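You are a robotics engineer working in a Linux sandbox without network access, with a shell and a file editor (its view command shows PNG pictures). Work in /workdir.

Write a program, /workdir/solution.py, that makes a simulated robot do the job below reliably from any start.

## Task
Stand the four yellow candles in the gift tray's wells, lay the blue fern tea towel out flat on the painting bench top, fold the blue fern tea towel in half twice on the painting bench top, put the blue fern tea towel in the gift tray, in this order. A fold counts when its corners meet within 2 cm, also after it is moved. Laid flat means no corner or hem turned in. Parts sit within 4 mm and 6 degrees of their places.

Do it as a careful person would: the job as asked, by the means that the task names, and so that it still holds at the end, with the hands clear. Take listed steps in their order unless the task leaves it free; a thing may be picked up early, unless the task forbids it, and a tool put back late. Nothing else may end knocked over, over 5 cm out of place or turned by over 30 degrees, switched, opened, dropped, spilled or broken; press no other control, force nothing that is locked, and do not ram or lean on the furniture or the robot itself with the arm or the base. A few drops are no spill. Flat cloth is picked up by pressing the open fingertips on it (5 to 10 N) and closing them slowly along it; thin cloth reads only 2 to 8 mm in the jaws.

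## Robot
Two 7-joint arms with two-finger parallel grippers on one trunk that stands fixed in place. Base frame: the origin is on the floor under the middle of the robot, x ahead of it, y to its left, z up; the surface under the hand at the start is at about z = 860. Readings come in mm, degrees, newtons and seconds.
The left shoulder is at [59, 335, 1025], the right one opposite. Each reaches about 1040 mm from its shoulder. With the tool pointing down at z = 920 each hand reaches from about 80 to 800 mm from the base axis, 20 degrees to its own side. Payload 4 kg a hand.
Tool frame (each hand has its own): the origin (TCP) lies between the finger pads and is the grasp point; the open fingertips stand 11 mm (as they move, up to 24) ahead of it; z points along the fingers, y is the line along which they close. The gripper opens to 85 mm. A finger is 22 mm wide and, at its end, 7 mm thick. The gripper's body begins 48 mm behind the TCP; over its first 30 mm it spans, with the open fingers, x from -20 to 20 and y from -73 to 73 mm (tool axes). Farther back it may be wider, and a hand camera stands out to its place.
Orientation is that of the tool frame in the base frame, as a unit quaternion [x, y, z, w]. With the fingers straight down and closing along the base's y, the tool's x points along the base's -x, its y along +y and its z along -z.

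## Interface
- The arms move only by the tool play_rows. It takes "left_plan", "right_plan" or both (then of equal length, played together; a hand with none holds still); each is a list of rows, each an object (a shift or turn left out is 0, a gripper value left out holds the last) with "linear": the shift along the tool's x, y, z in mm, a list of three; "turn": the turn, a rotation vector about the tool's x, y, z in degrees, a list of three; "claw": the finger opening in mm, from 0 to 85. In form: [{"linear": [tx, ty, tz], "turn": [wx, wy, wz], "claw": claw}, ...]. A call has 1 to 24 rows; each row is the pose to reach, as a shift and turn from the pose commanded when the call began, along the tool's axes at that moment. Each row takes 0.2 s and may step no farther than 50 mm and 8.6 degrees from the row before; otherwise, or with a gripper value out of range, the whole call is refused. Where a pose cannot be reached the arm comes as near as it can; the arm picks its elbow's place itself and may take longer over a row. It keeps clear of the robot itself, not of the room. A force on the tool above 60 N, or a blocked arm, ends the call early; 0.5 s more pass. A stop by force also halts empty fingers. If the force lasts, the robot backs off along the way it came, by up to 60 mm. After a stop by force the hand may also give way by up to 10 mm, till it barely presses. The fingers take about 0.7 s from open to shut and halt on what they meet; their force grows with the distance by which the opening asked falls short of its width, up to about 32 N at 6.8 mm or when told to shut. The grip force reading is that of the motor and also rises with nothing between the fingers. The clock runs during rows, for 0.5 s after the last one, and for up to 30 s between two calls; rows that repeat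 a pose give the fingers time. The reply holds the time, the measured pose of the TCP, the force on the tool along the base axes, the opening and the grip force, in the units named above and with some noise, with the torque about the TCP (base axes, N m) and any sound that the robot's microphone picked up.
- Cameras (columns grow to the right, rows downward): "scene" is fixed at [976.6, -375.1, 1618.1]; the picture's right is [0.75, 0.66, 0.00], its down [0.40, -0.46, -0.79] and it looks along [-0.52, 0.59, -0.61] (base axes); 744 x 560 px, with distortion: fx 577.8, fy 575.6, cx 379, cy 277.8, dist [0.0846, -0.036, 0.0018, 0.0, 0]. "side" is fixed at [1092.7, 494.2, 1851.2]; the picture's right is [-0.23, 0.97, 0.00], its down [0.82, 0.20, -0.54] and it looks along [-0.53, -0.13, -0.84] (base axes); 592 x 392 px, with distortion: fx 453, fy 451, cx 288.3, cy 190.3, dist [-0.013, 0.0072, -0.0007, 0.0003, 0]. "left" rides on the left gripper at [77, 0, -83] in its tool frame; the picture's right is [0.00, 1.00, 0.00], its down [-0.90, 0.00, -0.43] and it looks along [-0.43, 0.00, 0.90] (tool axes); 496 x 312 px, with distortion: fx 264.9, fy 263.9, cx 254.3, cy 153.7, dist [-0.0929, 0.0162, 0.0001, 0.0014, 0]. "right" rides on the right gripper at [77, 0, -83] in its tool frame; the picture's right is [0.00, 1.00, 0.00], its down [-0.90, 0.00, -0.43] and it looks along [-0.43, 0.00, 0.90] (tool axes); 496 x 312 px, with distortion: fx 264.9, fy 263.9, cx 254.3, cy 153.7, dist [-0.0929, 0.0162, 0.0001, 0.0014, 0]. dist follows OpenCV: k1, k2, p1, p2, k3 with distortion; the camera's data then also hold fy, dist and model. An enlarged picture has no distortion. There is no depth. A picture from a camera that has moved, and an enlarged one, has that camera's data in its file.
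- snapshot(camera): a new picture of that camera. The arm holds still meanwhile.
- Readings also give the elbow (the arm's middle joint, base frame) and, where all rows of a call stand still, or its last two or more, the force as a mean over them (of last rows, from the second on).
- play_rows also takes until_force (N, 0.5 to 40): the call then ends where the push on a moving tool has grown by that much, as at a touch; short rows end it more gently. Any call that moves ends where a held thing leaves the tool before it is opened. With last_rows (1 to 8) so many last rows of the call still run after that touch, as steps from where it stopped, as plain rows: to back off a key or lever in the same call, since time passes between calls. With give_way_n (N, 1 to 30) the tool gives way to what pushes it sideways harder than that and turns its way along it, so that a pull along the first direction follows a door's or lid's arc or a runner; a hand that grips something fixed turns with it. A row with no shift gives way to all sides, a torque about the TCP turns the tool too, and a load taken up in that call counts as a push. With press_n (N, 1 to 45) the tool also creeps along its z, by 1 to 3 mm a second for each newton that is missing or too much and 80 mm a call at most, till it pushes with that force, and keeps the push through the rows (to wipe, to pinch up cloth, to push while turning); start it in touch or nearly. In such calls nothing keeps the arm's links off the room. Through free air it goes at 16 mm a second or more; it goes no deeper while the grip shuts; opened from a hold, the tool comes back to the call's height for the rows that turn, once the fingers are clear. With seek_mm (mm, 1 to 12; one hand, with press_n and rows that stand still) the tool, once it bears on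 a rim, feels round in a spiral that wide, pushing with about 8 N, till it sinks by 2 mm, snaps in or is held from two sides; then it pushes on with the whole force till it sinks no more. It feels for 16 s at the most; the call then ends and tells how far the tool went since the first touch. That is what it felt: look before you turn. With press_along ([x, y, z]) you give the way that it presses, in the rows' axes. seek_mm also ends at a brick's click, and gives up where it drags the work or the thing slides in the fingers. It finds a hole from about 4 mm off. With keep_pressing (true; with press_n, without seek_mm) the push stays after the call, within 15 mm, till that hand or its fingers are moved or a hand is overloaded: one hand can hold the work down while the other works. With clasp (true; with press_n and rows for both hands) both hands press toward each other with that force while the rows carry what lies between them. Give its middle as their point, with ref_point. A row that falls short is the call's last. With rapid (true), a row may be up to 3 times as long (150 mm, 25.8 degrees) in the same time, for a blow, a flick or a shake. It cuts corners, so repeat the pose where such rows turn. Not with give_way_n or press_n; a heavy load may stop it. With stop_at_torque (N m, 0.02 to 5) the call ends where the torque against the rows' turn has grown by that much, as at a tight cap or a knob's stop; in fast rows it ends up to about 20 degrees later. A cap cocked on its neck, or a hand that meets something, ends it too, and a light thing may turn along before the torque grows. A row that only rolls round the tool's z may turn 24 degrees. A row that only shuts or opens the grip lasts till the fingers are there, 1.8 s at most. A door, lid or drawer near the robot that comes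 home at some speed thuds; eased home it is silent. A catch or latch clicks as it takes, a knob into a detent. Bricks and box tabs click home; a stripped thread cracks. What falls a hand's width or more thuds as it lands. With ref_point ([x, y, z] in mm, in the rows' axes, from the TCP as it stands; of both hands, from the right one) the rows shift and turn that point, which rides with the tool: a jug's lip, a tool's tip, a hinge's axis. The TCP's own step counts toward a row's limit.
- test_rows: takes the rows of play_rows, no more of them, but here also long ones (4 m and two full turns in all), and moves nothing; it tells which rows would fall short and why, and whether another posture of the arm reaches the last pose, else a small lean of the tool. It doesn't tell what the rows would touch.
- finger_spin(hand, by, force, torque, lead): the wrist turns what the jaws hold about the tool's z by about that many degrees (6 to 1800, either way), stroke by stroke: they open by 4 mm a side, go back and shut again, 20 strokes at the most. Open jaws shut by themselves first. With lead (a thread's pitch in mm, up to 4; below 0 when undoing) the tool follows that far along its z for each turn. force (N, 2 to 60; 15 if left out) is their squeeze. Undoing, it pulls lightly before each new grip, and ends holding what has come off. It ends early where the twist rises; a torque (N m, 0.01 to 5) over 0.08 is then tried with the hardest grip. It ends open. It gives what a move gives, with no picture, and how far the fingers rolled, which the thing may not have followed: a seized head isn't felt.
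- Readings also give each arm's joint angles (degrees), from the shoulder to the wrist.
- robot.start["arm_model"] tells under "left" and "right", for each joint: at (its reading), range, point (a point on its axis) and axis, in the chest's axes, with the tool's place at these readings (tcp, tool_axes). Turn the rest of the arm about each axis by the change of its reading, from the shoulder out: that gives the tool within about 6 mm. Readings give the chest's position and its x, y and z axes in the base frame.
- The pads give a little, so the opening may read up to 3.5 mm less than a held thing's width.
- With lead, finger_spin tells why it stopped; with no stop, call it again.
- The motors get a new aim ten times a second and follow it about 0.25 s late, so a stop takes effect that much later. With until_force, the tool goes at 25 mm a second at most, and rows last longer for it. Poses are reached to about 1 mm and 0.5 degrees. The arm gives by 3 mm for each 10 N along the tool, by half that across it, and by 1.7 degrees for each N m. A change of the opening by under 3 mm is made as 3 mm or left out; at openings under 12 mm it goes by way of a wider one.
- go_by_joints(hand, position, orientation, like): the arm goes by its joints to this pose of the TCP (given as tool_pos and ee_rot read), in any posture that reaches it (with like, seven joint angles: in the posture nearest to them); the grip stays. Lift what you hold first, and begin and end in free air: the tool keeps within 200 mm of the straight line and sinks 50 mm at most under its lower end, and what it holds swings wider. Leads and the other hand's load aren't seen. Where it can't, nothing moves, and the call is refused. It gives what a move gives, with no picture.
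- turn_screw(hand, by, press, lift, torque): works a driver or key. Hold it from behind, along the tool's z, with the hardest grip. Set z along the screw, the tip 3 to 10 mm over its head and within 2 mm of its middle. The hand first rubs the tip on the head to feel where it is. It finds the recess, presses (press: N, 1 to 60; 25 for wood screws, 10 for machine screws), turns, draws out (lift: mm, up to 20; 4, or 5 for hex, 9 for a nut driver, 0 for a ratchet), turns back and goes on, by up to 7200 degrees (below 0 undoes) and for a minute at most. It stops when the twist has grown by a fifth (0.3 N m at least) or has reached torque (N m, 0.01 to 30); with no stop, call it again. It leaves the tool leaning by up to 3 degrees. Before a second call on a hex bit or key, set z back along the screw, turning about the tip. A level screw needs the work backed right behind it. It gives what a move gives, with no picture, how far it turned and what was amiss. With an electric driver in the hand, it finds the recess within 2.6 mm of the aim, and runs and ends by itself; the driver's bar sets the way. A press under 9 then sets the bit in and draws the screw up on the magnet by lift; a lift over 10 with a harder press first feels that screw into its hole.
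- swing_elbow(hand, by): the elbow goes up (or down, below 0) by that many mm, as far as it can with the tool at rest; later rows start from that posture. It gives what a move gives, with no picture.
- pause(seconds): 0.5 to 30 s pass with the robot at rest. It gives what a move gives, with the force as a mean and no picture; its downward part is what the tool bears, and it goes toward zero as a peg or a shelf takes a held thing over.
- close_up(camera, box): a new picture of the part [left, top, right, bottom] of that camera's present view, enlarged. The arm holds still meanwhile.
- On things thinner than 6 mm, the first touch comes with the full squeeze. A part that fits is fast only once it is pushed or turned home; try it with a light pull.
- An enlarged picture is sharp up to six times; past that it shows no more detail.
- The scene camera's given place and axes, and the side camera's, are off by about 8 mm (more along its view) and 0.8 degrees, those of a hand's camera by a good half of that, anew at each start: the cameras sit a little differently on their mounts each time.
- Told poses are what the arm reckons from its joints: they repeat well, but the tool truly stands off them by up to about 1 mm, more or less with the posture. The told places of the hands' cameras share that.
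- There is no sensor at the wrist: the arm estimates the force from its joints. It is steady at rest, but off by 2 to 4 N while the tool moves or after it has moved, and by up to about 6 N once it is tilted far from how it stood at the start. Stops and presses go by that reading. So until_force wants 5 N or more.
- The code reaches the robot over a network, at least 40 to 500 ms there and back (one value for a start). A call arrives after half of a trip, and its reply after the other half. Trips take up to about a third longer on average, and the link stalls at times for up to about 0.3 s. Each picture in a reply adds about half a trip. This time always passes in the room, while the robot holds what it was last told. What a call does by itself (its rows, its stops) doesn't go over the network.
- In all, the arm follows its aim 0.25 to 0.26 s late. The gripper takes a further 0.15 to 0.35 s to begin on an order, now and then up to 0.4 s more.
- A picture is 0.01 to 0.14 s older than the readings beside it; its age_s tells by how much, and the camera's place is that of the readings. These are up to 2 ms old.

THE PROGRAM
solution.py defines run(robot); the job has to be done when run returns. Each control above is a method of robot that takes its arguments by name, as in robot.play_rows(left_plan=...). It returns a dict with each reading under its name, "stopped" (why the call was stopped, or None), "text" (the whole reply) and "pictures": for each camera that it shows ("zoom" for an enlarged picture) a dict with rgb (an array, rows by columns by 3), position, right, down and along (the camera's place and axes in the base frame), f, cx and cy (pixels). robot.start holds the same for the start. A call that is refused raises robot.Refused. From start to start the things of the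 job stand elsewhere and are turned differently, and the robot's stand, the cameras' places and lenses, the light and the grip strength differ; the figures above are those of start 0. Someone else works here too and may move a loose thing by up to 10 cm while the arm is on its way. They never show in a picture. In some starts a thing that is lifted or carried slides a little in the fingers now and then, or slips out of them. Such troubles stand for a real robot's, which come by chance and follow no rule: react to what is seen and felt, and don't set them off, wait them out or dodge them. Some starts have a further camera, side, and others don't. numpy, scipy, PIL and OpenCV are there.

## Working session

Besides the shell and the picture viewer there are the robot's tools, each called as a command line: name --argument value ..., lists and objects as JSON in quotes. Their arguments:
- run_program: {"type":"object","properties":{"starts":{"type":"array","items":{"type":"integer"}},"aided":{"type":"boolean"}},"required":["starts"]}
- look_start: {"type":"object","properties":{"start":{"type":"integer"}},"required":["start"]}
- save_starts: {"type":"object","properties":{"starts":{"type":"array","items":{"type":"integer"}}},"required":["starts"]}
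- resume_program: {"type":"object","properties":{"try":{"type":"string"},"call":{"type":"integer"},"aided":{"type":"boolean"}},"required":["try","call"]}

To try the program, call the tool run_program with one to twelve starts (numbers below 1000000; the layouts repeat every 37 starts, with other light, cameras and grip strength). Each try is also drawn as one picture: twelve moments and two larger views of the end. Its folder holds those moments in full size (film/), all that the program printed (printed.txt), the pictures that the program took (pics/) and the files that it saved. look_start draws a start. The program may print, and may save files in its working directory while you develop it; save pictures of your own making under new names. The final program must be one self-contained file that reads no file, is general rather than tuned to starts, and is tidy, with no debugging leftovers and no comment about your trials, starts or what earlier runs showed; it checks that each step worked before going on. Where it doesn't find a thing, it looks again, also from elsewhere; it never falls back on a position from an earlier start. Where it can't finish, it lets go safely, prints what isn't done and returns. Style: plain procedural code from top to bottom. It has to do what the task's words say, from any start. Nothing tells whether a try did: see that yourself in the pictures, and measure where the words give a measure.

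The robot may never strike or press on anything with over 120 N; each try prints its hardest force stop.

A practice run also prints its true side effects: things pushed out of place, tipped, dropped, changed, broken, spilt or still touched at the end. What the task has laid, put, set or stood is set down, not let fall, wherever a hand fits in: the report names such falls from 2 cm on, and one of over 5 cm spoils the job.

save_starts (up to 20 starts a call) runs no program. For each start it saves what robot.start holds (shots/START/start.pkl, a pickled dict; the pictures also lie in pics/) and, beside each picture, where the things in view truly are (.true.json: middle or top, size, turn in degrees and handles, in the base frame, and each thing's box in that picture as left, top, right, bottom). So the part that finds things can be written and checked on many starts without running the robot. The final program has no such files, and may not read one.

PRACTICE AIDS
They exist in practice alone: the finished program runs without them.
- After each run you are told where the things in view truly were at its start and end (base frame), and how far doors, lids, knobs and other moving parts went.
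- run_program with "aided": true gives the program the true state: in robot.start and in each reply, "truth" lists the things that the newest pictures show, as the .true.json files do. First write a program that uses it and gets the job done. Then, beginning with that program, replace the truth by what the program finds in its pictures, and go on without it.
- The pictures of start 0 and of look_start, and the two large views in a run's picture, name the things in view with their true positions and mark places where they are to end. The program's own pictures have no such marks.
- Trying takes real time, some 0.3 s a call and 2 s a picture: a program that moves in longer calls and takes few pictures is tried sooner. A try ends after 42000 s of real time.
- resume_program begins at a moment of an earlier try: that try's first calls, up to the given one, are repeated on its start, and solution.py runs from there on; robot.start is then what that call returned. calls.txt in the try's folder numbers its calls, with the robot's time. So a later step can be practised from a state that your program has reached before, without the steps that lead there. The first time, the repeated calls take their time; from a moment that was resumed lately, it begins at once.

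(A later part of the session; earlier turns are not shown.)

```bash
cd /workdir && cat src/c_see.py src/d_candles.py
```

```text
# ---------------------------------------------------------------- colours

def tones(view):
    """Each pixel's red, green and blue as logarithms, less those of the wood in the same picture."""
    colour = np.log(cv2.GaussianBlur(view["rgb"].astype(np.float32), (0, 0), 0.6) + 8.0)
    warmth = colour[..., 0] - colour[..., 2]
    wood = (warmth > 0.35) & (warmth < 1.0) & (colour[..., 0] > 4.5) & (colour[..., 0] - colour[..., 1] < 0.45)
    usual = np.median(colour[wood], 0) if wood.sum() > 500 else np.log([188.0, 150.0, 100.0])
    return np.moveaxis(colour - usual.astype(np.float32), -1, 0)


def yellow(view):
    red, green, blue = tones(view)
    return ((green - blue > 0.33) & (red - green < 0.2) & (red > -1.1)).astype(np.float32)


def blue(view):
    red, _, blue = tones(view)
    return (blue - red > 0.95).astype(np.float32)


def disc(radius):
    steps = np.arange(-np.ceil(radius), np.ceil(radius) + 1)
    return (np.hypot(steps[:, None], steps) <= radius).astype(np.uint8)


# ---------------------------------------------------------------- finding the wells and the candles

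def hollowness(view, points):
    """How much each point looks like the middle of an empty well: an orange rim, darker within on all sides."""
    step = points[1, 0, 0] - points[0, 0, 0]
    red, green, _ = tones(view)
    light, orange = sample(view, red + 2.0, points) - 2.0, sample(view, red - green, points)
    offsets = grid((0.0, 0.0), np.ceil(25.0 / step) * step, 0.0, step)
    radius, bearing = np.linalg.norm(offsets, axis=2), np.arctan2(offsets[..., 1], offsets[..., 0])
    spread = 0.7 + 0.5 * step
    outer, inner = (np.exp(-((radius - WELL_RADIUS - sign * 1.2 * spread) / spread) ** 2) for sign in (1.0, -1.0))

    def mean(image, weights):
        return cv2.filter2D(image, -1, weights / weights.sum())

    sides = [np.cos(bearing - side) > 0.8 for side in np.radians(np.arange(0, 360, 60))]
    drops = np.sort([mean(light, outer * side) - mean(light, inner * side) for side in sides], axis=0)
    likely = (mean(light, outer) > -0.4) & (mean(light, radius < 10.0) > -0.8)
    likely &= mean(orange, outer) > np.maximum(mean(orange, radius < 10.0) + 0.01, -0.01)
    return likely * np.mean(np.minimum(drops[:3 if step > 1.0 else 6], 0.5), axis=0)


def find_wells(view, near, half=260.0):
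    """The middles of the four wells and which of them are empty; None where their row does not show."""
    step = 1.5
    points = grid(near, half, RACK, step)
    empty = np.clip(hollowness(view, points) / 0.12, 0.0, 1.0)
    tops = sample(view, yellow(view), points + UP * (TRAY_FLOOR + CANDLE_LENGTH - RACK))
    filled = cv2.filter2D(tops, -1, disc(14.0 / step) / disc(14.0 / step).sum())
    either = cv2.dilate(np.maximum(empty, 0.7 * filled ** 2), disc(2.0)) + 0.1 * empty
    spots = np.concatenate([np.argwhere(empty > 0.7), 3 * np.argwhere(filled[::3, ::3] > 0.95)])[:2000]
    if not len(spots):
        return None
    rows = np.array([[(k - slot) * WELL_PITCH / step * along(angle) for k in range(4)]
                     for angle in np.arange(-90.0, 90.0, 1.5) for slot in range(4)])
    cells = np.clip(spots[:, None, None] + np.round(rows).astype(int), 0, np.array(either.shape) - 1)
    scores = either[cells[..., 0], cells[..., 1]]
    scores = scores.sum(2) * (scores.min(2) > 0.5)
    spot, row = np.unravel_index(scores.argmax(), scores.shape)
    if scores[spot, row] == 0.0:
        return None
    wells = points[tuple(cells[spot, row].T)]
    free = filled[tuple(cells[spot, row].T)] < 0.6
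    for k in np.flatnonzero(free):
        wells[k] = well_middle(view, wells[k])[0]
    return wells, free


def well_middle(view, guess):
    """The middle of the empty well near this guess, and how plainly it shows."""
    points = grid(guess, 34.0, RACK, 0.5)
    score = hollowness(view, points)[50:-50, 50:-50]
    best = np.unravel_index(score.argmax(), score.shape)
    return points[50:-50, 50:-50][best], score[best]


def same_wells(first, second, near):
    """Pixels of the wells in two views."""
    for view in (first, second):
        if "wells" not in view:
            view["wells"] = (find_wells(view, near, 150.0) or [[]])[0]
    pairs = [(a, b) for a in first["wells"] for b in second["wells"] if np.linalg.norm(a - b) < 25.0]
    return tuple(project(view, np.reshape(pairs, (-1, 2, 3))[:, k]) for k, view in enumerate((first, second)))


def candle_spots(view, near, half=420.0):
    """Rough places of all that is yellow and of a candle's width."""
    step = 2.0
    points = grid(near, half, BENCH + 40.0, step)
    mask = (sample(view, yellow(view), points) > 0.5).astype(np.uint8)
    depth = cv2.distanceTransform(mask, cv2.DIST_L2, 5) * step
    blobs = ndimage.label(mask)[0]
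    spots = []
    for blob in np.unique(blobs[depth > 11.0]):
        inside = np.where(blobs == blob, depth, 0.0)
        if inside.max() > 27.0 or (blobs == blob).sum() * step ** 2 > 9000.0:
            continue
        while inside.max() > 11.0:
            peak = points[np.unravel_index(inside.argmax(), inside.shape)]
            spots.append(points[(inside > inside.max() - 3.0) & (np.linalg.norm(points - peak, axis=2) < 26.0)].mean(0))
            inside[np.linalg.norm(points - spots[-1], axis=2) < 38.0] = 0.0
    return spots


def candle_rims(middle, axis):
    """Points round both ends of a candle."""
    across = unit(np.cross(axis, [0.6, 0.0, 0.8] if abs(axis[2]) > 0.9 else UP))
    ring = np.array([along(angle) for angle in range(0, 360, 10)]) @ [across, np.cross(axis, across)]
    return np.concatenate([middle + CANDLE_RADIUS * ring + end * axis * CANDLE_LENGTH / 2 for end in (-1.0, 1.0)])


def fit_candle(view, near):
    """The middle and the axis (toward the wick) of the candle nearest to this point, or None."""
    blobs, count = ndimage.label(cv2.morphologyEx(yellow(view), cv2.MORPH_OPEN, disc(3.0)))
    shapes = [np.argwhere(blobs == blob)[:, ::-1] for blob in range(1, count + 1)]
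    shapes = [shape for shape in shapes if len(shape) > 400]
    if not shapes:
        return None
    shape = min(shapes, key=lambda pixels: np.linalg.norm(pixels - project(view, near), axis=1).min())
    directions = np.array([along(angle) for angle in range(0, 360, 15)])
    extent = (shape @ directions.T).max(0)
    pixel = np.linalg.norm(near - view["origin"]) / view["matrix"][0, 0]
    flat = on_plane(view, shape[::7], BENCH + CANDLE_RADIUS)[:, :2]
    lengthwise = heading(np.linalg.eigh(np.cov(flat.T))[1][:, 1])
    fits = []
    for upright, z in ((True, BENCH + 4.0 + CANDLE_LENGTH / 2), (False, BENCH + CANDLE_RADIUS)):

        def placed(guess):
            return at(guess, z), UP if upright else at(along(guess[2]), 0.0)

        def misses(guess):
            outline = (project(view, candle_rims(*placed(guess))) @ directions.T).max(0)
            return np.append((outline - extent) * pixel + guess[3], guess[3])

        fit = least_squares(misses, [*flat.mean(0), lengthwise, 0.0], loss="soft_l1")
        fits.append((np.sqrt(np.mean(fit.fun ** 2)), *placed(fit.x)))
    miss, middle, axis = min(fits, key=lambda fit: fit[0])
    if miss > 3.0:
        return None
    if axis[2] < 0.5 and wick_shows(view, middle, -axis) > wick_shows(view, middle, axis):
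        axis = -axis
    return middle, axis


def wick_shows(view, middle, axis):
    """How plainly a pale thread stands out from this end of a lying candle."""
    out, across = np.meshgrid(np.arange(32.5, 37.0, 0.5), np.arange(-7.0, 7.1, 0.4), indexing="ij")
    points = middle + out[..., None] * axis + across[..., None] * np.cross(UP, axis)
    pale = sample(view, tones(view)[2], points).mean(0)
    return np.max(pale[8:-8] - np.maximum(pale[:-16], pale[16:]))


# ---------------------------------------------------------------- the first look round

def survey(robot):
    """Look over the bench with both hands for the tray's wells and the towel."""
    for x, y in ((570.0, 430.0), (570.0, 200.0), (520.0, 750.0), (750.0, 430.0)):
        targets = {hand: np.array([x, y * SIDE[hand], BENCH]) for hand in HANDS}
        move(robot, {hand: viewpoint(hand, target, 520.0) for hand, target in targets.items()})
        for hand, target in targets.items():
            view = snapshot(robot, hand)
            found = None if "wells" in state else find_wells(view, target, (240.0, 450.0))
            if found is not None:
                state["wells"] = found[0]
            cloth = towel_points(view, target, (300.0, 500.0))
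            if len(cloth) > len(state.get("towel", [])):
                state["towel"] = cloth
        if "wells" in state and "towel" in state:
            return
    raise GiveUp("the %s was not found" % ("towel" if "wells" in state else "tray"))


def towel_points(view, near, half):
    """Points of the largest blue thing in view, if it is large enough to be the towel."""
    step = 3.0
    points = grid(near, half, BENCH + 10.0, step)
    mask = largest(cv2.morphologyEx(sample(view, blue(view), points), cv2.MORPH_CLOSE, disc(3.0)) > 0.5)
    return points[mask & (mask.sum() * step ** 2 > 6000.0)]


# ---------------------------------------------------------------- the candles

def tray_axes():
    """The middle of the row of wells, the way along it (away from the robot) and the way to the towel's place."""
    wells = state["wells"]
    row = unit(wells[3] - wells[0])
    row *= np.sign(row[0])
    across = np.cross(UP, row)
    return wells.mean(0), row, across * np.sign(across @ state["tray side"])


def look_at_tray(robot, hand, claw=85.0):
    """A view of the tray and what lies before it, and which wells are empty. Follows the tray if it has moved."""
    middle, row, across = tray_axes()
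    for shift, distance in ((-60.0, 440.0), (0.0, 350.0), (0.0, 540.0), (120.0, 500.0), (-180.0, 500.0)):
        rise(robot, [hand], 110.0)
        move(robot, {hand: viewpoint(hand, middle + shift * across + 15.0 * row, distance, heading(row), claw)})
        view = snapshot(robot, hand)
        found = find_wells(view, middle)
        if found is not None:
            state["wells"] = found[0]
            return view, found[1]
    raise GiveUp("the tray's wells were not found again")


def loose_candles(view, free):
    middle = tray_axes()[0]
    spots = [spot for spot in candle_spots(view, middle)
             if all(np.linalg.norm((spot - well)[:2]) > 26.0 for well in state["wells"][~free])]
    return sorted(spots, key=lambda spot: abs((spot - middle) @ tray_axes()[2]))


def find_candle(robot, hand, spot):
    """Look straight down on the candle at this spot. Returns its middle and its axis."""
    for _ in range(3):
        spot = at(spot, BENCH + 30.0)
        rise(robot, [hand], 110.0)
        move(robot, {hand: viewpoint(hand, spot, 240.0, heading(tray_axes()[1]))})
        candle = fit_candle(close_up(robot, hand, spot, 65.0), spot)
        if candle is None:
            break
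        if np.linalg.norm((candle[0] - spot)[:2]) < 20.0:
            return candle
        spot = candle[0]
    raise Setback("no candle shows there")


def holds_candle(hand):
    return 29.5 < reading(hand, "finger_gap") < 40.0 and reading(hand, "grasp_force") > 8.0


def take_candle(robot, hand, middle, axis, others, floor=BENCH + 8.0):
    """Take a candle that stands on this floor by its top, or a lying one near its wick."""
    upright = axis[2] > 0.5
    if upright:
        def room(yaw):
            fingers = [middle[:2] + side * 33.0 * along(yaw + 90.0) for side in (-1.0, 1.0)]
            return min([42.0] + [np.linalg.norm(finger - spot[:2]) for finger in fingers for spot in others])

        yaw = max(heading(tray_axes()[1]) + np.array([0.0, 20.0, -20.0, 45.0, -45.0, 70.0, -70.0, 90.0]), key=room)
        tip, tilt = at(middle, floor + 26.0), np.zeros(2)
    else:
        yaw = heading(axis)
        tip, tilt = at(middle + 12.0 * axis, BENCH + 18.0), -6.0 * along(yaw)
    move(robot, {hand: to(at(tip, BENCH + 100.0), yaw, tilt, 54.0)})
    view = snapshot(robot, hand)
    if sample(view, yellow(view), middle + 0.7 * (candle_rims(middle, axis)[None] - middle)).mean() < 0.85:
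        raise Setback("the candle has been moved")
    move(robot, {hand: to(tip, yaw, tilt)}, speed=100.0)
    if not upright:
        move(robot, {hand: to(at(tip, touch_down(robot, hand, BENCH - 2.0) + 3.0))})
    grip(robot, [hand], 26.0)
    if not holds_candle(hand):
        raise Setback("the candle was missed")


def free_spot(hand, others):
    """A bare place before the tray that the hand reaches both lying level and pointing down."""
    middle, row, across = tray_axes()
    tray = middle + 93.0 * across + grid((0.0, 0.0), 120.0, 0.0, 30.0).reshape(-1, 3) @ [row, across, UP]
    things = np.concatenate([tray, state["towel"][::20], np.reshape(others, (-1, 3))])[:, :2]

    def worth(spot):
        lane = spot[:2] - np.arange(-20.0, 320.0, 20.0)[:, None] * along(azimuth(hand, spot))
        room = np.linalg.norm(lane[:, None] - things, axis=2).min()
        depth, distance = (spot - middle) @ row, (middle - spot) @ across
        margin = min(depth + 130.0, 290.0 - depth, distance - 80.0, 480.0 - distance - max(depth - 180.0, 0.0))
        return min(room, 2.0 * margin, 120.0) - 0.03 * abs(distance - 200.0)

    return max((at(SHOULDER[hand][:2] + reach * along(angle), BENCH) for reach in (590.0, 625.0, 660.0)
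                for angle in np.arange(-80.0, 80.0, 2.0)), key=worth)


def stand_up(robot, hand, others):
    """Stand the lying candle that the hand holds on a bare part of the bench. Returns that place."""
    spot = free_spot(hand, others)
    yaw = azimuth(hand, spot)
    tip = at(spot[:2] + 16.0 * along(yaw), BENCH + 40.0)
    move(robot, {hand: [to(at(pose_of(hand)[0], BENCH + 90.0)), to(tip + 55.0 * UP, yaw, 0.0),
                        to(tip + 55.0 * UP, yaw, 82.0 * along(yaw)), to(tip + 20.0 * UP)]})
    touch_down(robot, hand, tip[2] - 6.0)
    grip(robot, [hand], 52.0)
    move(robot, {hand: [to(pose_of(hand)[0] + 25.0 * UP, claw=70.0), to(tip + 100.0 * UP), to(tip + 130.0 * UP, yaw, 0.0)]})
    return spot


def put_in_well(robot, hand, well):
    """Stand the held candle in this well."""
    _, row, across = tray_axes()
    yaw = heading(row)
    move(robot, {hand: [to(at(pose_of(hand)[0], BENCH + 115.0)), to(at(well - 55.0 * row, BENCH + 115.0), yaw, 0.0)]})
    well, shows = well_middle(close_up(robot, hand, well, 45.0), well)
    if shows < 0.08:
        raise Setback("the well has been moved")

    def lower(ahead, aside):
        place, here = at(well + ahead * row + aside * across, RACK + 44.0), pose_of(hand)[0]
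        height = max(here[2], place[2])
        move(robot, {hand: [to(at(here, height)), to(at(place, height)), to(place, yaw, 0.0)]}, speed=100.0)
        if not holds_candle(hand):
            raise Setback("the candle slipped out")
        return touch_down(robot, hand, TRAY_FLOOR + 18.0)

    if lower(0.0, 0.0) > TRAY_FLOOR + 31.0:
        # The rack beside the well tells how far the candle stands out from the fingers.
        rack = lower(0.0, 11.0)
        trials = [(0.0, 0.0), (2.5, 0.0), (-2.5, 0.0), (0.0, 2.2), (0.0, -2.2), (5.0, 0.0), (-5.0, 0.0), (7.5, 0.0), (-7.5, 0.0)]
        if not any(lower(*trial) < rack - 7.0 for trial in trials):
            raise Setback("the candle does not go into its well")
    grip(robot, [hand], 48.0)


def put_candle_aside(robot, hand, others):
    """After a setback: set down what the hand still holds, and draw the hand away."""
    if holds_candle(hand):
        spot = free_spot(hand, others)
        move(robot, {hand: [to(at(pose_of(hand)[0], BENCH + 120.0)), to(at(spot, BENCH + 120.0), azimuth(hand, spot), 0.0),
                            to(at(spot, BENCH + 50.0))]})
        touch_down(robot, hand, BENCH)
    grip(robot, [hand], 54.0)
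    rise(robot, [hand], 130.0)


def stand_candles(robot):
    middle = state["wells"].mean(0)
    state["tray side"] = unit(middle - state["towel"].mean(0))
    hand = state["tray hand"] = min(HANDS, key=lambda hand: np.linalg.norm(middle - SHOULDER[hand]))
    move(robot, {other(hand): parked(other(hand))})
    calibrate(robot, hand, middle, lambda a, b: same_wells(a, b, middle), shifts=(120.0, -120.0))
    failed = []
    for _ in range(20):
        view, free = look_at_tray(robot, hand)
        if not free.any():
            return
        spots = loose_candles(view, free)
        for shift in ((130.0, -220.0), (-60.0, -260.0), (60.0, 200.0), (250.0, 0.0)):
            if not spots:
                move(robot, {hand: viewpoint(hand, tray_axes()[0] + np.array(shift) @ tray_axes()[1:], 480.0)})
                spots = loose_candles(snapshot(robot, hand), free)
        if not spots:
            break
        spot = min(spots, key=lambda spot: sum(np.linalg.norm(spot - place) < 25.0 for place in failed))
        others = [place for place in spots if place is not spot] + list(state["wells"][~free])
        try:
            middle, axis = find_candle(robot, hand, spot)
            take_candle(robot, hand, middle, axis, others)
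            if axis[2] < 0.5:
                middle, axis = find_candle(robot, hand, stand_up(robot, hand, others))
                if axis[2] < 0.5:
                    raise Setback("the candle did not stay standing")
                take_candle(robot, hand, middle, axis, others, BENCH)
            put_in_well(robot, hand, min(state["wells"][free], key=lambda well: np.linalg.norm(well - middle)))
        except Setback as setback:
            print("Beginning a candle again:", setback)
            failed.append(spot)
            put_candle_aside(robot, hand, others)
    raise GiveUp("%d of the wells stayed empty" % free.sum())
```

```bash
cd /workdir && cat src/e_cloth.py
```

```text
# ---------------------------------------------------------------- seeing the towel

def largest(mask):
    blobs = ndimage.label(mask)[0]
    return mask & (blobs == np.bincount(blobs[mask], minlength=1).argmax())


def towel_map(view, near, half, level=BENCH + 2.0):
    """The towel seen from straight above: the map's points, where cloth is, where it is white, and the share that lies open."""
    points = grid(near, half, level, STEP)
    red, _, blue = tones(view)
    cool, light = sample(view, blue - red, points), sample(view, red + 3.0, points) - 3.0
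    dyed = largest(cv2.morphologyEx((cool > 0.95).astype(np.uint8), cv2.MORPH_CLOSE, disc(8.0 / STEP)) > 0)
    beside = ndimage.distance_transform_edt(~dyed) * STEP
    cloth = (beside < 3.0) & (cool > 0.7) | (beside < 14.0) & (cool > 0.35) & (light + 1.3 * cool > 0.4) | dyed & (cool > 0.3)
    cloth = ndimage.binary_fill_holes(largest(cloth))
    return {"points": points[..., :2], "cloth": cloth, "white": cloth & (cool < 1.0) & (light > -0.5), "middle": near,
            "level": level, "open": cloth.sum() * STEP ** 2 / (TOWEL_LENGTH * TOWEL_WIDTH)}


def towel_corners(towel):
    """Corners that lie clear on the bench, best first, each told by its square outline and the hem's stripe.

    A corner holds its place, the ways along its long and its short hem, and a score up to 1."""
    points, cloth, white = towel["points"][::2, ::2], towel["cloth"], towel["white"]
    kinds = [cv2.blur(kind.astype(np.float32), (2, 2))[::2, ::2] for kind in (cloth & ~white, white, ~cloth)]
    patches = [(0, 3.0, 12.0, 3.0, 22.0), (1, STRIPE - 2.2, STRIPE + 2.2, 3.0, 24.0), (0, STRIPE + 8.0, STRIPE + 18.0, 4.0, 20.0),
               (2, -11.0, -3.0, 0.0, 22.0), (2, 0.0, 18.0, -10.0, -3.0), (2, 18.0, 40.0, -10.0, -3.0)]
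    offsets = grid((0.0, 0.0), 50.0, 0.0, 2 * STEP)[..., :2]
    best, ways = np.zeros(points.shape[:2], np.float32), np.zeros(points.shape + (2,))
    for angle in np.arange(0.0, 360.0, 10.0):
        for turn in (-90.0, 90.0):
            u, v = offsets @ along(angle), offsets @ along(angle + turn)
            score = 1.0
            for kind, u0, u1, v0, v1 in patches:
                patch = ((u >= u0) & (u <= u1) & (v >= v0) & (v <= v1)).astype(np.float32)
                score = score * cv2.filter2D(kinds[kind], -1, patch / patch.sum(), borderType=cv2.BORDER_CONSTANT)
            ways[score > best] = along(angle), along(angle + turn)
            best = np.maximum(best, score)
    corners = []
    while best.max() > 0.2 and len(corners) < 6:
        peak = np.unravel_index(best.argmax(), best.shape)
        corners.append(dict(sharpened(towel, points[peak], *ways[peak]), score=float(best[peak])))
        best[np.linalg.norm(points - points[peak], axis=2) < 48.0] = 0.0
    return corners


def sharpened(towel, place, long, short):
    """A corner with its hems turned to agree with the stripe, and its place at the very tip of the cloth."""
    offsets = towel["points"] - place
    u, v = offsets @ long, offsets @ short
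    stripe = offsets[towel["white"] & (np.abs(u - STRIPE) < 11.0) & (v > 0.0) & (v < 42.0)]
    if len(stripe) > 30:
        way = np.linalg.eigh(np.cov(stripe.T))[1][:, 1]
        short = way * np.sign(way @ short)
        long = unit(long - (long @ short) * short)
    distance = np.hypot(u, v)
    near = offsets[towel["cloth"] & (distance < distance[towel["cloth"]].min() + 12.0)]
    depth = near @ unit(long + short)
    return {"place": place + near[depth < depth.min() + 1.5].mean(0) - 2.0 * unit(long + short), "long": long, "short": short}


def pointed_tips(towel):
    """Where the outline stands out most, in the form of corners with a low score."""
    outline = towel["points"][towel["cloth"] & ~ndimage.binary_erosion(towel["cloth"])]
    inside = towel["points"][towel["cloth"]]
    tips = []
    for angle in range(0, 360, 30):
        place = outline[np.argmax(outline @ along(angle))]
        near = inside[np.linalg.norm(inside - place, axis=1) < 45.0] - place
        inward, share = heading(near.mean(0)), len(near) * STEP ** 2 / (np.pi * 45.0 ** 2)
        tips.append({"place": place, "long": along(inward - 45.0), "short": along(inward + 45.0),
                     "score": float(np.clip(1.0 - 2.0 * share, 0.0, 0.55)), "tip": True})
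    return tips


def find_edge(robot, hand):
    """How far ahead the bench's near edge lies."""
    target = at(state["towel"].mean(0), BENCH)
    move(robot, {hand: viewpoint(hand, target, 460.0, 80.0 * SIDE[hand])})
    view = snapshot(robot, hand)
    red, green, cool = tones(view)
    wood = (np.abs(red) < 0.5) & (np.abs(cool - red) < 0.25) & (np.abs(red - green) < 0.12)
    points = grid(target - [130.0, 0.0, 0.0], (170.0, 130.0), BENCH, 2.0)
    share = sample(view, np.maximum(wood, blue(view)), points).mean(1)
    return points[np.argmin(np.cumsum(share - 0.6)), 0, 0]


def hem_end(towel, corner):
    """Follow the long hem from a corner for as long as it runs smoothly along the outline.

    Returns the end in the form of a corner, with the length of the hem up to there."""
    outline = max(cv2.findContours(towel["cloth"].astype(np.uint8), cv2.RETR_EXTERNAL, cv2.CHAIN_APPROX_NONE)[0], key=len)[:, 0]
    outline = ndimage.gaussian_filter1d(towel["points"][outline[:, 1], outline[:, 0]], 2.0, axis=0, mode="wrap")
    outline = np.roll(outline, -np.linalg.norm(outline - corner["place"], axis=1).argmin(), axis=0)
    if (outline[-20] - outline[20]) @ corner["long"] > 0.0:
        outline = outline[::-1]
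    lengths = np.concatenate([[0.0], np.cumsum(np.linalg.norm(np.diff(outline, axis=0), axis=1))])
    path = np.column_stack([np.interp(np.arange(0.0, 460.0, 4.0), lengths, outline[:, k]) for k in (0, 1)])
    inward = np.sign(wrap(heading(corner["short"]) - heading(corner["long"])))
    bends = np.zeros(len(path))
    for k in range(12, len(path) - 6):
        bends[k] = inward * wrap(heading(path[k + 6] - path[k]) - heading(path[k] - path[k - 9]))
    k = next((k for k in range(12, 96) if abs(bends[k]) > 27.0 or path[k, 0] < state["edge"] + 22.0), 96)
    if bends[k] > 27.0:
        k += bends[k:k + 7].argmax()
    long = unit(path[k - 10] - path[k - 2])
    return {"place": path[k], "long": long, "short": along(heading(long) - 90.0 * inward), "score": 0.0, "length": 4.0 * k}


def outline_box(towel, lengthwise):
    """The middle, the two axes and the size of the rectangle round the towel; the first axis is near the given way."""
    points = towel["points"][cv2.morphologyEx(towel["cloth"].astype(np.uint8), cv2.MORPH_OPEN, disc(2.0)) > 0]
    turn = cv2.minAreaRect(points.astype(np.float32))[2] - heading(lengthwise)
    axes = np.array([along(heading(lengthwise) + (turn + 45.0) % 90.0 - 45.0 + side) for side in (0.0, -90.0)])
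    low, high = (points @ axes.T).min(0), (points @ axes.T).max(0)
    return (low + high) / 2 @ axes, axes, high - low


def stand_by(hand, work):
    """A waypoint well to the side of the point at which the other hand works."""
    aside = np.clip(SIDE[hand] * work[1] + 560.0, 200.0, 860.0)
    return to([state["edge"] + 20.0, SIDE[hand] * aside, BENCH + 280.0], 50.0 * SIDE[hand], 0.0, 85.0)


def come_to(robot, hand, waypoint, work, within=16.0):
    """Bring one hand to its work, with the other out of its way."""
    rise(robot, HANDS, 100.0)
    aside = {other(hand): stand_by(other(hand), work)}
    if SIDE[hand] * (waypoint[0][1] - pose_of(other(hand))[0][1]) < 380.0:
        move(robot, aside, within=80.0)
    move(robot, {hand: waypoint, **aside}, within=within)


def look_at_towel(robot, hand, near, distance=470.0, level=BENCH + 2.0):
    """A map of the whole towel. Looks farther round where the towel is not near this point."""
    searches = [(0.0, 0.0), (0.0, -300.0), (0.0, 300.0)]
    for _ in range(7):
        target = at(near, level)
        come_to(robot, hand, viewpoint(hand, target, distance), target, 150.0)
        view = snapshot(robot, hand)
        seen = towel_points(view, target, (330.0, 480.0))
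        if len(seen):
            state["towel"] = seen
            near, half = (seen.max(0) + seen.min(0))[:2] / 2, (seen.max(0) - seen.min(0))[:2] / 2
            pixels = project(view, seen)
            if pixels.min() > 10.0 and np.all(pixels.max(0) < [view["rgb"].shape[1] - 10.0, state["finger row"][hand] - 4.0]):
                return towel_map(close_up(robot, hand, at(near, level), half + 25.0), near, half + 40.0, level)
            near, distance = near - [15.0, 0.0], max(distance + 25.0, 3.2 * half[0])
        elif searches:
            near, distance = state["place"] + searches.pop(0), 560.0
    raise GiveUp("the towel was not found again")


def check_unmoved(robot, hand, towel, point):
    """From above the point, compare the towel's outline there with its map."""
    view = snapshot(robot, hand)
    points = np.dstack([towel["points"], np.full(towel["cloth"].shape, towel["level"])])
    near = (np.linalg.norm(towel["points"] - point, axis=2) < 110.0) & (project(view, points)[..., 1] < state["finger row"][hand] - 4.0)
    inside = ndimage.distance_transform_edt(towel["cloth"]) * STEP > 8.0
    outside = ndimage.distance_transform_edt(~towel["cloth"]) * STEP > 8.0
    red, _, cool = tones(view)
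    cool = sample(view, cool - red + 3.0, points) - 3.0
    if (near & (inside & (np.abs(cool) < 0.2) | outside & (cool > 0.95))).sum() * STEP ** 2 > 300.0:
        raise Setback("the towel has been moved")
```

```bash
cd /workdir && cat src/f_towel.py
```

```text
# ---------------------------------------------------------------- pinching cloth
# A hold is (point, yaw, cant). At a hem, the outer finger stands on the bench and gathers all layers; the cant,
# a lean toward the cloth, keeps it down there. With both fingers on the cloth only the top layer is taken.

def lean_for(hand, point, yaw):
    """The least lean about the fingers' closing line with which the hand reaches this point of the bench."""
    way = along(yaw) * np.sign(along(yaw) @ along(azimuth(hand, point)))
    lean = next((lean for lean in range(0, 40, 2) if reachable(hand, at(point, BENCH + 15.0), lean * way)), 40.0)
    return lean * way


def on_cloth(hand, hold, height, claw=None):
    """A waypoint with the fingertips' lowest edge this high over the hold."""
    point, yaw, cant = hold
    tilt = lean_for(hand, point, yaw)
    lean = np.linalg.norm(tilt)
    return to(at(point + unit(tilt) * min(lean, 8.0), BENCH + height + 11.0 * np.sin(np.radians(lean))), yaw, tilt + cant, claw)


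def corner_hold(hand, corner, end, turn, top_only):
    """The cost and the hold with which this hand best takes a corner that is then carried to the end and turned by that much.

    The pleat is best along the long hem, with the camera outward."""
    hems = np.array([corner["long"], corner["short"]])
    pleats = [((1.0, 0.0), (22.0, 14.0), (0.0, 1.0), 6.0 * ("tip" in corner)), ((1.0, 1.0), (23.0, 23.0), (0.3, 0.3), 5.0 * ("tip" not in corner)),
              ((0.0, 1.0), (14.0, 22.0), (1.0, 0.0), 7.0), ((-1.0, 1.0), (14.0, 14.0), (0.7, 0.7), 9.0)]
    holds = []
    for way, insets, inward, cost in pleats:
        point = corner["place"] + (insets + 17.0 * top_only * np.array(inward)) @ hems
        for yaw, extra in ((heading(way @ hems) + 180.0, 0.0), (heading(way @ hems), 3.0)):
            yaw = near_yaw(hand, point, yaw)
            wound = max(abs(yaw - azimuth(hand, point)), abs(yaw + turn - azimuth(hand, end)))
            lean = np.linalg.norm(lean_for(hand, point, yaw))
            extra += sum(15.0 for missed in state["missed"] if np.linalg.norm(missed - point) < 25.0)
            holds.append((cost + extra + 0.6 * lean + 1.5 * max(lean - 16.0, 0.0) + max(wound - 145.0, 0.0),
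                          (point, yaw, 1.5 * (not top_only) * (inward @ hems))))
    return min(holds, key=lambda hold: hold[0])


def holding(hands=HANDS):
    return [hand for hand in hands if 0.6 < reading(hand, "finger_gap") < 25.0]


def check_hold(hands):
    if len(holding(hands)) < len(hands):
        raise Setback("the cloth is not in the fingers")


def hover(robot, holds, claw):
    """Bring the hands over their holds."""
    if len(holds) == 2:
        rise(robot, HANDS, 100.0)
        move(robot, {hand: on_cloth(hand, hold, 130.0, claw) for hand, hold in holds.items()})
    else:
        (hand, hold), = holds.items()
        come_to(robot, hand, on_cloth(hand, hold, 130.0, claw), hold[0])


def pinch(robot, holds, towel=None):
    """Press the open fingertips on the cloth, and shut them along it. Given a map, first sees that it still holds good."""
    hover(robot, holds, 50.0)
    hand = list(holds)[-1]
    if towel is not None:
        check_unmoved(robot, hand, towel, holds[hand][0])
    floor = 0.0 if towel is None else towel["level"] - BENCH - 2.0
    move(robot, {hand: [on_cloth(hand, hold, floor + height) for height in (25.0, 3.0)] for hand, hold in holds.items()})
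    keep(robot.play_rows(**{hand + "_plan": [{}, {}, {}, {"claw": 0.0}] for hand in holds}, press_n=9.5))
    missed = [hold[0] for hand, hold in holds.items() if hand not in holding()]
    state["missed"] = state["missed"] + missed if missed else []
    check_hold(list(holds))


def press_hems(robot, ways, level=BENCH):
    """Let go, and stroke down the hem that each pinch leaves standing this way from the fingertips."""
    tips = {hand: pose_of(hand)[0][:2] for hand in ways}
    grip(robot, list(ways), 50.0)
    move(robot, {hand: to(at(tips[hand], level + 34.0)) for hand in ways})
    grip(robot, list(ways), 0.0)
    move(robot, {hand: [to(at(tips[hand] + ahead * way, level + height)) for ahead, height in ((-2.0, 15.0), (13.0, 11.0), (23.0, 4.0))]
                 for hand, way in ways.items()}, speed=60.0)
    keep(robot.play_rows(**{hand + "_plan": [{}] * 6 for hand in ways}, press_n=7.0))


def abandon(robot):
    """After a setback: bring what the hands hold in the air down on the bench, and let go."""
    tips = {hand: pose_of(hand)[0] for hand in holding()}
    if any(tip[2] > BENCH + 30.0 or tip[0] < state["edge"] + 20.0 for tip in tips.values()):
        shift = state["place"] - np.mean(list(tips.values()), axis=0)[:2]
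        heights = {hand: max(tip[2], BENCH + 120.0) for hand, tip in tips.items()}
        move(robot, {hand: [to(at(tip, heights[hand])), to(at(tip[:2] + shift - [60.0, 0.0], heights[hand])),
                            to(at(tip[:2] + shift + [110.0, 0.0], BENCH + 15.0))] for hand, tip in tips.items()}, within=80.0)
    grip(robot, HANDS, 60.0)


# ---------------------------------------------------------------- laying the towel flat

def drag(robot, towel, corners, let_go, may_slide):
    """Draw a corner along the bench, so that the cloth opens behind it. Returns where it was left.

    A corner that lies the wrong way round for that is first lifted till the towel hangs free."""
    toward_tray = np.sign(state["tray side"][1])
    plans = []
    for way, lifted in [(toward_tray, True)] + [(1.0, False), (-1.0, False)] * may_slide:
        for corner in corners + pointed_tips(towel):
            turn = wrap(-90.0 * way - heading(corner["long"] + corner["short"]))
            hem_side = along(heading(corner["long"]) + turn)[0] * ("tip" not in corner)
            end = state["place"] + [-55.0 * hem_side, state["room"][way]]
            travel, lead = way * (np.array([end, corner["place"]]) - towel["middle"])[:, 1]
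            worth = 50.0 * corner["score"]
            if not lifted:
                worth += 0.12 * min(travel, 400.0) + 0.4 * min(lead - 40.0, 0.0) - 0.1 * abs(turn) - 0.6 * max(abs(turn) - 70.0, 0.0)
            worth -= 25.0 * any(np.linalg.norm(corner["place"] - place) < 60.0 for place in let_go)
            worth -= 100.0 * (corner["place"][0] < state["edge"] + 10.0)
            top = at(state["place"] + [0.0, state["room"][way] - 480.0 * way], BENCH + 400.0)
            for hand in HANDS:
                cost, hold = corner_hold(hand, corner, end, turn, lifted and towel["open"] < 0.56)
                far = max(np.linalg.norm(end - SHOULDER[hand][:2]) - 700.0, 0.0)
                far += 4.0 * lifted * max(np.linalg.norm((top - SHOULDER[hand])[:2]) - 650.0, 0.0)
                plans.append((worth - cost - 0.05 * far, hand, hold, turn, end, top if lifted else None))
    _, hand, hold, turn, end, top = max(plans, key=lambda plan: plan[0])
    pinch(robot, {hand: hold})
    point, yaw = hold[0], hold[1] + turn
    before = end - 130.0 * unit(end - (towel["middle"] if top is None else top[:2]))
    if top is None:
        path = [to(at(point + 40.0 * unit(before - point), BENCH + 60.0))]
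    else:
        path = [to(at(point, BENCH + 90.0)), to(at((point + towel["middle"]) / 2, BENCH + 330.0)), to(top, yaw, 0.0)]
    outermost = max(point, end, key=lambda place: -SIDE[hand] * place[1])
    move(robot, {hand: path, other(hand): stand_by(other(hand), outermost)}, speed=200.0, within=60.0)
    move(robot, {hand: [to(at(before, BENCH + 55.0), yaw, 0.0), to(at(end, BENCH + 7.0), yaw, 0.0)]}, speed=200.0)
    grip(robot, [hand], 50.0)
    return [end]


def hem_pairs(towel, corners, let_go):
    """Pairs of places that may lie on one long hem, each with a measure of doubt."""
    tips = [tip for tip in pointed_tips(towel) if any(np.linalg.norm(tip["place"] - place) < 50.0 for place in let_go)
            and all(np.linalg.norm(tip["place"] - corner["place"]) > 40.0 for corner in corners)]
    for corner in corners:
        end = hem_end(towel, corner)
        met = [second for second in corners if np.linalg.norm(second["place"] - end["place"]) < 30.0 and second["long"] @ end["long"] > 0.7]
        doubt = 0.25 * max(TOWEL_LENGTH - 10.0 - end["length"], 0.0) + 25.0 * (1.0 - corner["score"])
        if met:
            yield corner, met[0], doubt + 25.0 * (1.0 - met[0]["score"])
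        elif end["length"] > 315.0:
            yield corner, end, doubt + 22.0
        for second in corners + tips:
            toward = second["place"] - corner["place"]
            if "tip" in second:
                hems = [along(heading(second["long"] + second["short"]) + side) for side in (45.0, -45.0)]
                long, short = sorted(hems, key=lambda way: way @ toward)
                second = dict(second, long=long, short=short)
            askew = abs(wrap(heading(corner["long"]) - heading(toward))) + abs(wrap(heading(second["long"]) - heading(-toward)))
            yield corner, second, 8.0 + 0.5 * askew + 25.0 * (2.0 - corner["score"] - max(second["score"], 0.7))


def long_hem(towel, corners, let_go):
    """How both hands best take one long hem: each hand's hold and turn. None where no such hem shows."""
    plans = []
    for *pair, doubt in hem_pairs(towel, [corner for corner in corners if corner["score"] > 0.6], let_go):
        pair = dict(zip(HANDS, sorted(pair, key=lambda corner: -corner["place"][1])))
        hem = pair["left"]["place"] - pair["right"]["place"]
        if not 255.0 < np.linalg.norm(hem) < 465.0 or hem[1] < 140.0:
            continue
        doubt += 25.0 * all(any(np.linalg.norm(corner["place"] - place) < 60.0 for place in let_go) for corner in pair.values())
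        holds = {}
        for hand, corner in pair.items():
            turn = wrap(-90.0 * SIDE[hand] - heading(corner["long"]))
            cost, hold = corner_hold(hand, corner, state["place"] + [0.0, SIDE[hand] * 180.0], turn, 0.46 < towel["open"] < 0.56)
            doubt += 0.7 * cost + 100.0 * (hold[0][0] < state["edge"] + 16.0)
            holds[hand] = hold, turn
        plans.append((doubt, holds))
    doubt, holds = min(plans, key=lambda plan: plan[0], default=(np.inf, None))
    return holds if doubt < 72.0 else None


def lay(robot, holds):
    """Hang the towel taut from both hands, and draw it over the bench's near edge onto the top. Returns where they left it."""
    edge, middle = state["edge"], state["place"][1]
    points = {hand: hold[0] for hand, (hold, _) in holds.items()}

    def both(*places):
        return {hand: [to([edge + ahead, middle + SIDE[hand] * width / 2, BENCH + height], hold[1] + turn, 0.0)
                       for ahead, width, height in places] for hand, (hold, turn) in holds.items()}

    pinch(robot, {hand: hold for hand, (hold, _) in holds.items()})
    width = np.clip(0.93 * np.linalg.norm(points["left"] - points["right"]), 205.0, 360.0)
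    move(robot, {hand: [to(at(points[hand], BENCH + 60.0)), *path] for hand, path in both((100.0, width, 270.0)).items()})
    check_hold(HANDS)
    move(robot, both((100.0, 430.0, 270.0)), speed=14.0, until_force=5.5)
    check_hold(HANDS)
    width = pose_of("left")[0][1] - pose_of("right")[0][1] - 6.0
    move(robot, both((-40.0, width, 280.0), (-40.0, width, 110.0), (30.0, width, 60.0), (190.0, width, 35.0), (260.0, width, 6.0)), speed=200.0)
    ends = [pose_of(hand)[0][:2] + [PLEAT, 0.0] for hand in HANDS]
    press_hems(robot, {hand: along(0.0) for hand in HANDS})
    return ends


def spread_corners(towel, corners):
    """Where the towel lies spread and square to the robot: its near and its far pair of corners, left first. Otherwise None."""
    corners = sorted([corner for corner in corners if corner["score"] > 0.6][:4], key=lambda corner: -corner["place"][1])
    if len(corners) < 4 or towel["open"] < 0.88:
        return None
    pairs = list(zip(*(sorted(side, key=lambda corner: corner["place"][0]) for side in (corners[:2], corners[2:]))))
    near, far = np.array([[corner["place"] for corner in pair] for pair in pairs])
    if np.linalg.norm(far - near, axis=1).min() < TOWEL_WIDTH - 18.0 or abs(heading(near[0] + far[0] - near[1] - far[1]) - 90.0) > 20.0:
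        return None
    return pairs if near[:, 0].min() > state["edge"] + 12.0 else None


def unevenness(pair):
    """By how much a long hem falls short of its length, or its corners of lying flat."""
    short = TOWEL_LENGTH - np.linalg.norm(pair[0]["place"] - pair[1]["place"])
    return max(short, 100.0 * (1.0 - min(corner["score"] for corner in pair)))


def smooth(robot, pair):
    """Stroke both corners of a long hem outward, and draw them apart till it is straight."""
    hem = pair[0]["place"] - pair[1]["place"]
    pull = max(TOWEL_LENGTH - np.linalg.norm(hem), 0.0) / 2 + 1.0

    def both(inset, height, shift=0.0):
        return {hand: on_cloth(hand, (corner["place"] + inset * (corner["long"] + corner["short"]) + SIDE[hand] * shift * unit(hem),
                                      heading(SIDE[hand] * hem), 0.0), height, 0.0) for hand, corner in zip(HANDS, pair)}

    rise(robot, HANDS, 100.0)
    move(robot, both(45.0, 110.0))
    move(robot, both(45.0, 9.0))
    move(robot, both(13.0, 5.0), speed=60.0)
    rows = {hand: row_to(hand, pose_of(hand)[0] + at(SIDE[hand] * pull * unit(hem), 0.0), tool_frame(hand)[1], None) for hand in HANDS}
    keep(robot.play_rows(**{hand + "_plan": [{}] * 5 + [{"linear": [share * shift for shift in row["linear"]]} for share in (0.25, 0.5, 0.75, 1.0)]
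                            for hand, row in rows.items()}, press_n=5.0))


def lay_flat(robot):
    """Spread the towel till it lies flat. Returns its map, and its near and far pair of corners."""
    let_go, near, slides, strokes = [], state["towel"].mean(0)[:2], 0, 0
    for _ in range(24):
        try:
            towel = look_at_towel(robot, state["towel hand"], near)
            corners = towel_corners(towel)
            pairs = spread_corners(towel, corners)
            if pairs is not None and towel["open"] > 0.965 and max(map(unevenness, pairs)) < 14.0 + 2.0 * strokes:
                return towel, *pairs
            if pairs is not None and strokes < 3:
                strokes, near = strokes + 1, towel["middle"]
                smooth(robot, max(pairs, key=unevenness))
                continue
            holds, strokes = long_hem(towel, corners, let_go), 0
            if holds is None:
                let_go = drag(robot, towel, corners, let_go, slides == 0 or slides < 2 and towel["open"] > 0.56)
                near, slides = let_go[0] + 200.0 * unit(state["place"] - let_go[0]), (slides + 1) % 3
            else:
                let_go, near = lay(robot, holds), state["place"]
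        except Setback as setback:
            print("Spreading the towel again:", setback)
            abandon(robot)
    raise GiveUp("the towel does not lie flat")


def find_room(robot):
    """Choose the place on the bench for spreading and folding: beside the tray, where both hands reach."""
    way = np.sign(state["tray side"][1])
    hand = state["towel hand"] = "right" if way > 0 else "left"
    rise(robot, HANDS, 150.0)
    move(robot, {other(hand): parked(other(hand))})
    if hand != state["tray hand"]:
        calibrate(robot, hand, at(state["towel"].mean(0), BENCH + 10.0),
                  lambda a, b: matches(a, b, grid(state["towel"].mean(0), 160.0, BENCH + 10.0, 1.0)))
    state["edge"] = find_edge(robot, hand)
    tray = way * tray_axes()[0][1]
    apart = np.clip(tray, 347.0, 627.0)
    state["place"] = np.array([state["edge"] + 160.0, way * (tray - apart)])
    state["missed"] = []
    state["room"] = {way: way * min(apart - 200.0, 330.0), -way: -way * 280.0}


# ---------------------------------------------------------------- folding the towel and putting it in the tray

ARC = ((0.06, 0.3), (0.28, 0.8), (0.55, 1.0), (0.8, 0.62), (0.95, 0.22), (1.0, 0.0))      # shares of a fold's length and height


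def carry_over(robot, starts, ends, height, arc):
    """Carry each hand's pinched hem along a part of the arc from its start to its end, each a point and a heading."""
    paths = {}
    for hand, (start, first_yaw) in starts.items():
        end, yaw = ends[hand]
        paths[hand] = [to(at(start + share * (end - start), BENCH + 8.0 + lift * height), first_yaw + share * wrap(yaw - first_yaw), 0.0)
                       for share, lift in arc]
    move(robot, paths, speed=150.0)
    check_hold(list(starts))


def corner_near(robot, hand, place):
    """The place of the flat corner that this hand's camera sees near this one."""
    corners = towel_corners(towel_map(snapshot(robot, hand), place, 70.0))
    return next((corner["place"] for corner in corners if corner["score"] > 0.5 and np.linalg.norm(corner["place"] - place) < 22.0), place)


def fold_lengthwise(robot, towel, near, far):
    """With both hands, fold the near long hem onto the far one. Returns the middle of the strip and the way along it."""
    near, far = (np.array([corner["place"] for corner in pair]) for pair in (near, far))
    half = np.linalg.norm(near[0] - near[1]) / 2 - 22.0

    def beside(hem, offset):
        way = unit(hem[0] - hem[1])
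        return {hand: (hem.mean(0) + SIDE[hand] * half * way + offset * along(heading(way) - 90.0), heading(SIDE[hand] * way)) for hand in HANDS}

    ahead = unit((far - near).sum(0))
    starts = beside(near, 14.0)
    pinch(robot, {hand: (*start, 1.5 * ahead) for hand, start in starts.items()}, towel)
    far = far - GATHER * ahead
    carry_over(robot, starts, beside(far, -PLEAT), 85.0, ARC[:3])
    far = np.array([corner_near(robot, hand, place) if hand in state["finger row"] else place for hand, place in zip(HANDS, far)])
    carry_over(robot, starts, beside(far, -PLEAT), 85.0, ARC[3:])
    press_hems(robot, {hand: ahead for hand in HANDS}, BENCH + 2.0)
    return far.mean(0) - TOWEL_WIDTH / 4 * ahead, unit(far[0] - far[1])


def fold_across(robot, towel, middle, axes, size):
    """Fold the strip's end that is away from the tray onto its other end. Returns the middle and the way to the open end."""
    way = axes[0] * np.sign(axes[0] @ state["tray side"][:2])
    point, end = middle - (size[0] / 2 - 14.0) * way, middle + (size[0] / 2 - GATHER - PLEAT) * way
    hand = min(HANDS, key=lambda hand: np.linalg.norm([point, end] - SHOULDER[hand][:2], axis=1).max())
    yaw = heading(axes[1])
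    pinch(robot, {hand: (point, yaw, 2.5 * way)}, towel)
    move(robot, {other(hand): stand_by(other(hand), max(point, end, key=lambda place: -SIDE[hand] * place[1]))})
    carry_over(robot, {hand: (point, yaw)}, {hand: (end, yaw)}, 125.0, ARC)
    press_hems(robot, {hand: way}, BENCH + 4.0)
    return middle + (TOWEL_LENGTH / 4 - GATHER) * way, way


def scoop_place(near):
    """The hand, and the point of the bench's edge near this one, with which the towel is best taken by its faces."""
    wells, _, across = tray_axes()
    plans = []
    for hand in HANDS:
        for y in near[1] + np.arange(-400.0, 400.0, 10.0):
            point = np.array([state["edge"], y, BENCH])
            wrist = point - WRIST_TO_TIP * tool_axes(0.0, SCOOP)[:, 2]
            if (wells - point) @ across > 225.0 and reachable(hand, point, SCOOP) and np.linalg.norm(wrist - SHOULDER[other(hand)]) > 190.0:
                far = max(np.linalg.norm(wells + 120.0 * across - SHOULDER[hand]) - 650.0, 0.0)
                plans.append((abs(y - near[1]) + 3.0 * far + 40.0 * (hand != state["tray hand"]), hand, point[:2]))
    return min(plans, key=lambda plan: plan[0])[1:]


def slide_to_edge(robot, towel, middle, axes, size):
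    """Press on the folded towel, and slide it round till its open end hangs over the bench's edge."""
    point = middle + (size[0] / 2 - OVERHANG - 13.0) * axes[0]
    hand, end = scoop_place(point)
    turn = wrap(180.0 - heading(axes[0]))
    yaw = min((near_yaw(hand, point, heading(side * axes[0])) for side in (1.0, -1.0)),
              key=lambda yaw: max(abs(yaw - azimuth(hand, point)), abs(yaw + turn - azimuth(hand, end))))
    hover(robot, {hand: (point, yaw, 0.0)}, 85.0)
    check_unmoved(robot, hand, towel, point)
    move(robot, {hand: [on_cloth(hand, (point, yaw, 0.0), height) for height in (20.0, -5.0)]})
    keep(robot.play_rows(**{hand + "_plan": [{}] * 4}, press_n=5.0))
    level, stop = pose_of(hand)[0][2], end + [13.0, 0.0]
    move(robot, {hand: [to(at(point + 0.6 * (stop - point), level), yaw + turn, 0.0), to(at(stop, level))]}, speed=70.0, within=30.0, press_n=5.0)
    return hand, end


def scoop(robot, hand, point):
    """Pass one finger under the end that hangs over the edge at this point, raise it, and shut the other on it."""
    yaw = min((90.0, -90.0), key=lambda yaw: abs(wrap(yaw - azimuth(hand, point))))
    fingers = tool_axes(yaw, SCOOP)[:, 2]
    upward = np.array([-fingers[2], 0.0, fingers[0]])

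    def lower_tip(back, height, claw):
        return to(at(point - [back, 0.0], BENCH + height) + 13.0 * (claw / 85.0) ** 3 * fingers + claw / 2 * upward, yaw, SCOOP, claw)

    come_to(robot, hand, lower_tip(80.0, 90.0, 85.0), point)
    move(robot, {hand: [lower_tip(70.0, -42.0, 85.0), lower_tip(25.0, -42.0, 85.0)]}, speed=150.0)
    move(robot, {hand: [lower_tip(6.0, -42.0, 85.0), lower_tip(6.0, -2.0, 85.0), *(lower_tip(6.0, -2.0, claw) for claw in (70.0, 55.0, 40.0, 24.0))]}, speed=50.0)
    grip(robot, [hand], 0.0)
    check_hold([hand])
    move(robot, {hand: [to(at(point + [15.0, 0.0], BENCH + 70.0)), to(at(point + [70.0, 0.0], BENCH + 170.0), yaw, SCOOP / 2),
                        to(at(point + [120.0, 0.0], BENCH + 260.0), yaw, 0.0)]}, speed=150.0)
    check_hold([hand])
    return yaw


def put_in_tray(robot, hand, yaw):
    """Draw the hanging towel over the tray's far rim into its place."""
    wells, row, across = tray_axes()
    goal, row, yaw = (wells + 120.0 * across)[:2], row[:2], yaw + heading(row)
    end = goal - (TOWEL_LENGTH / 4 - OVERHANG - 2.0) * row
    lean = next((lean for lean in (40.0, 30.0, 20.0) if reachable(hand, at(end, TRAY_FLOOR), lean * row)), 10.0)
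    move(robot, {hand: to(at(goal + 165.0 * row, BENCH + 250.0), yaw, 0.0)}, speed=150.0)
    check_hold([hand])
    move(robot, {hand: [to(at(goal + ahead * row, BENCH + height), yaw, 0.0) for ahead, height in ((165.0, 185.0), (110.0, 140.0))]
                 + [to(at(end + ahead * row, TRAY_FLOOR + height), yaw, lean * row) for ahead, height in ((90.0, 70.0), (30.0, 32.0), (0.0, 14.0))]}, speed=100.0)
    grip(robot, [hand], 20.0)
    move(robot, {hand: [to(at(end - 32.0 * row, TRAY_FLOOR + 45.0)), to(at(end - 40.0 * row, BENCH + 120.0), yaw, 0.0)]}, speed=100.0)
    return goal, row
```

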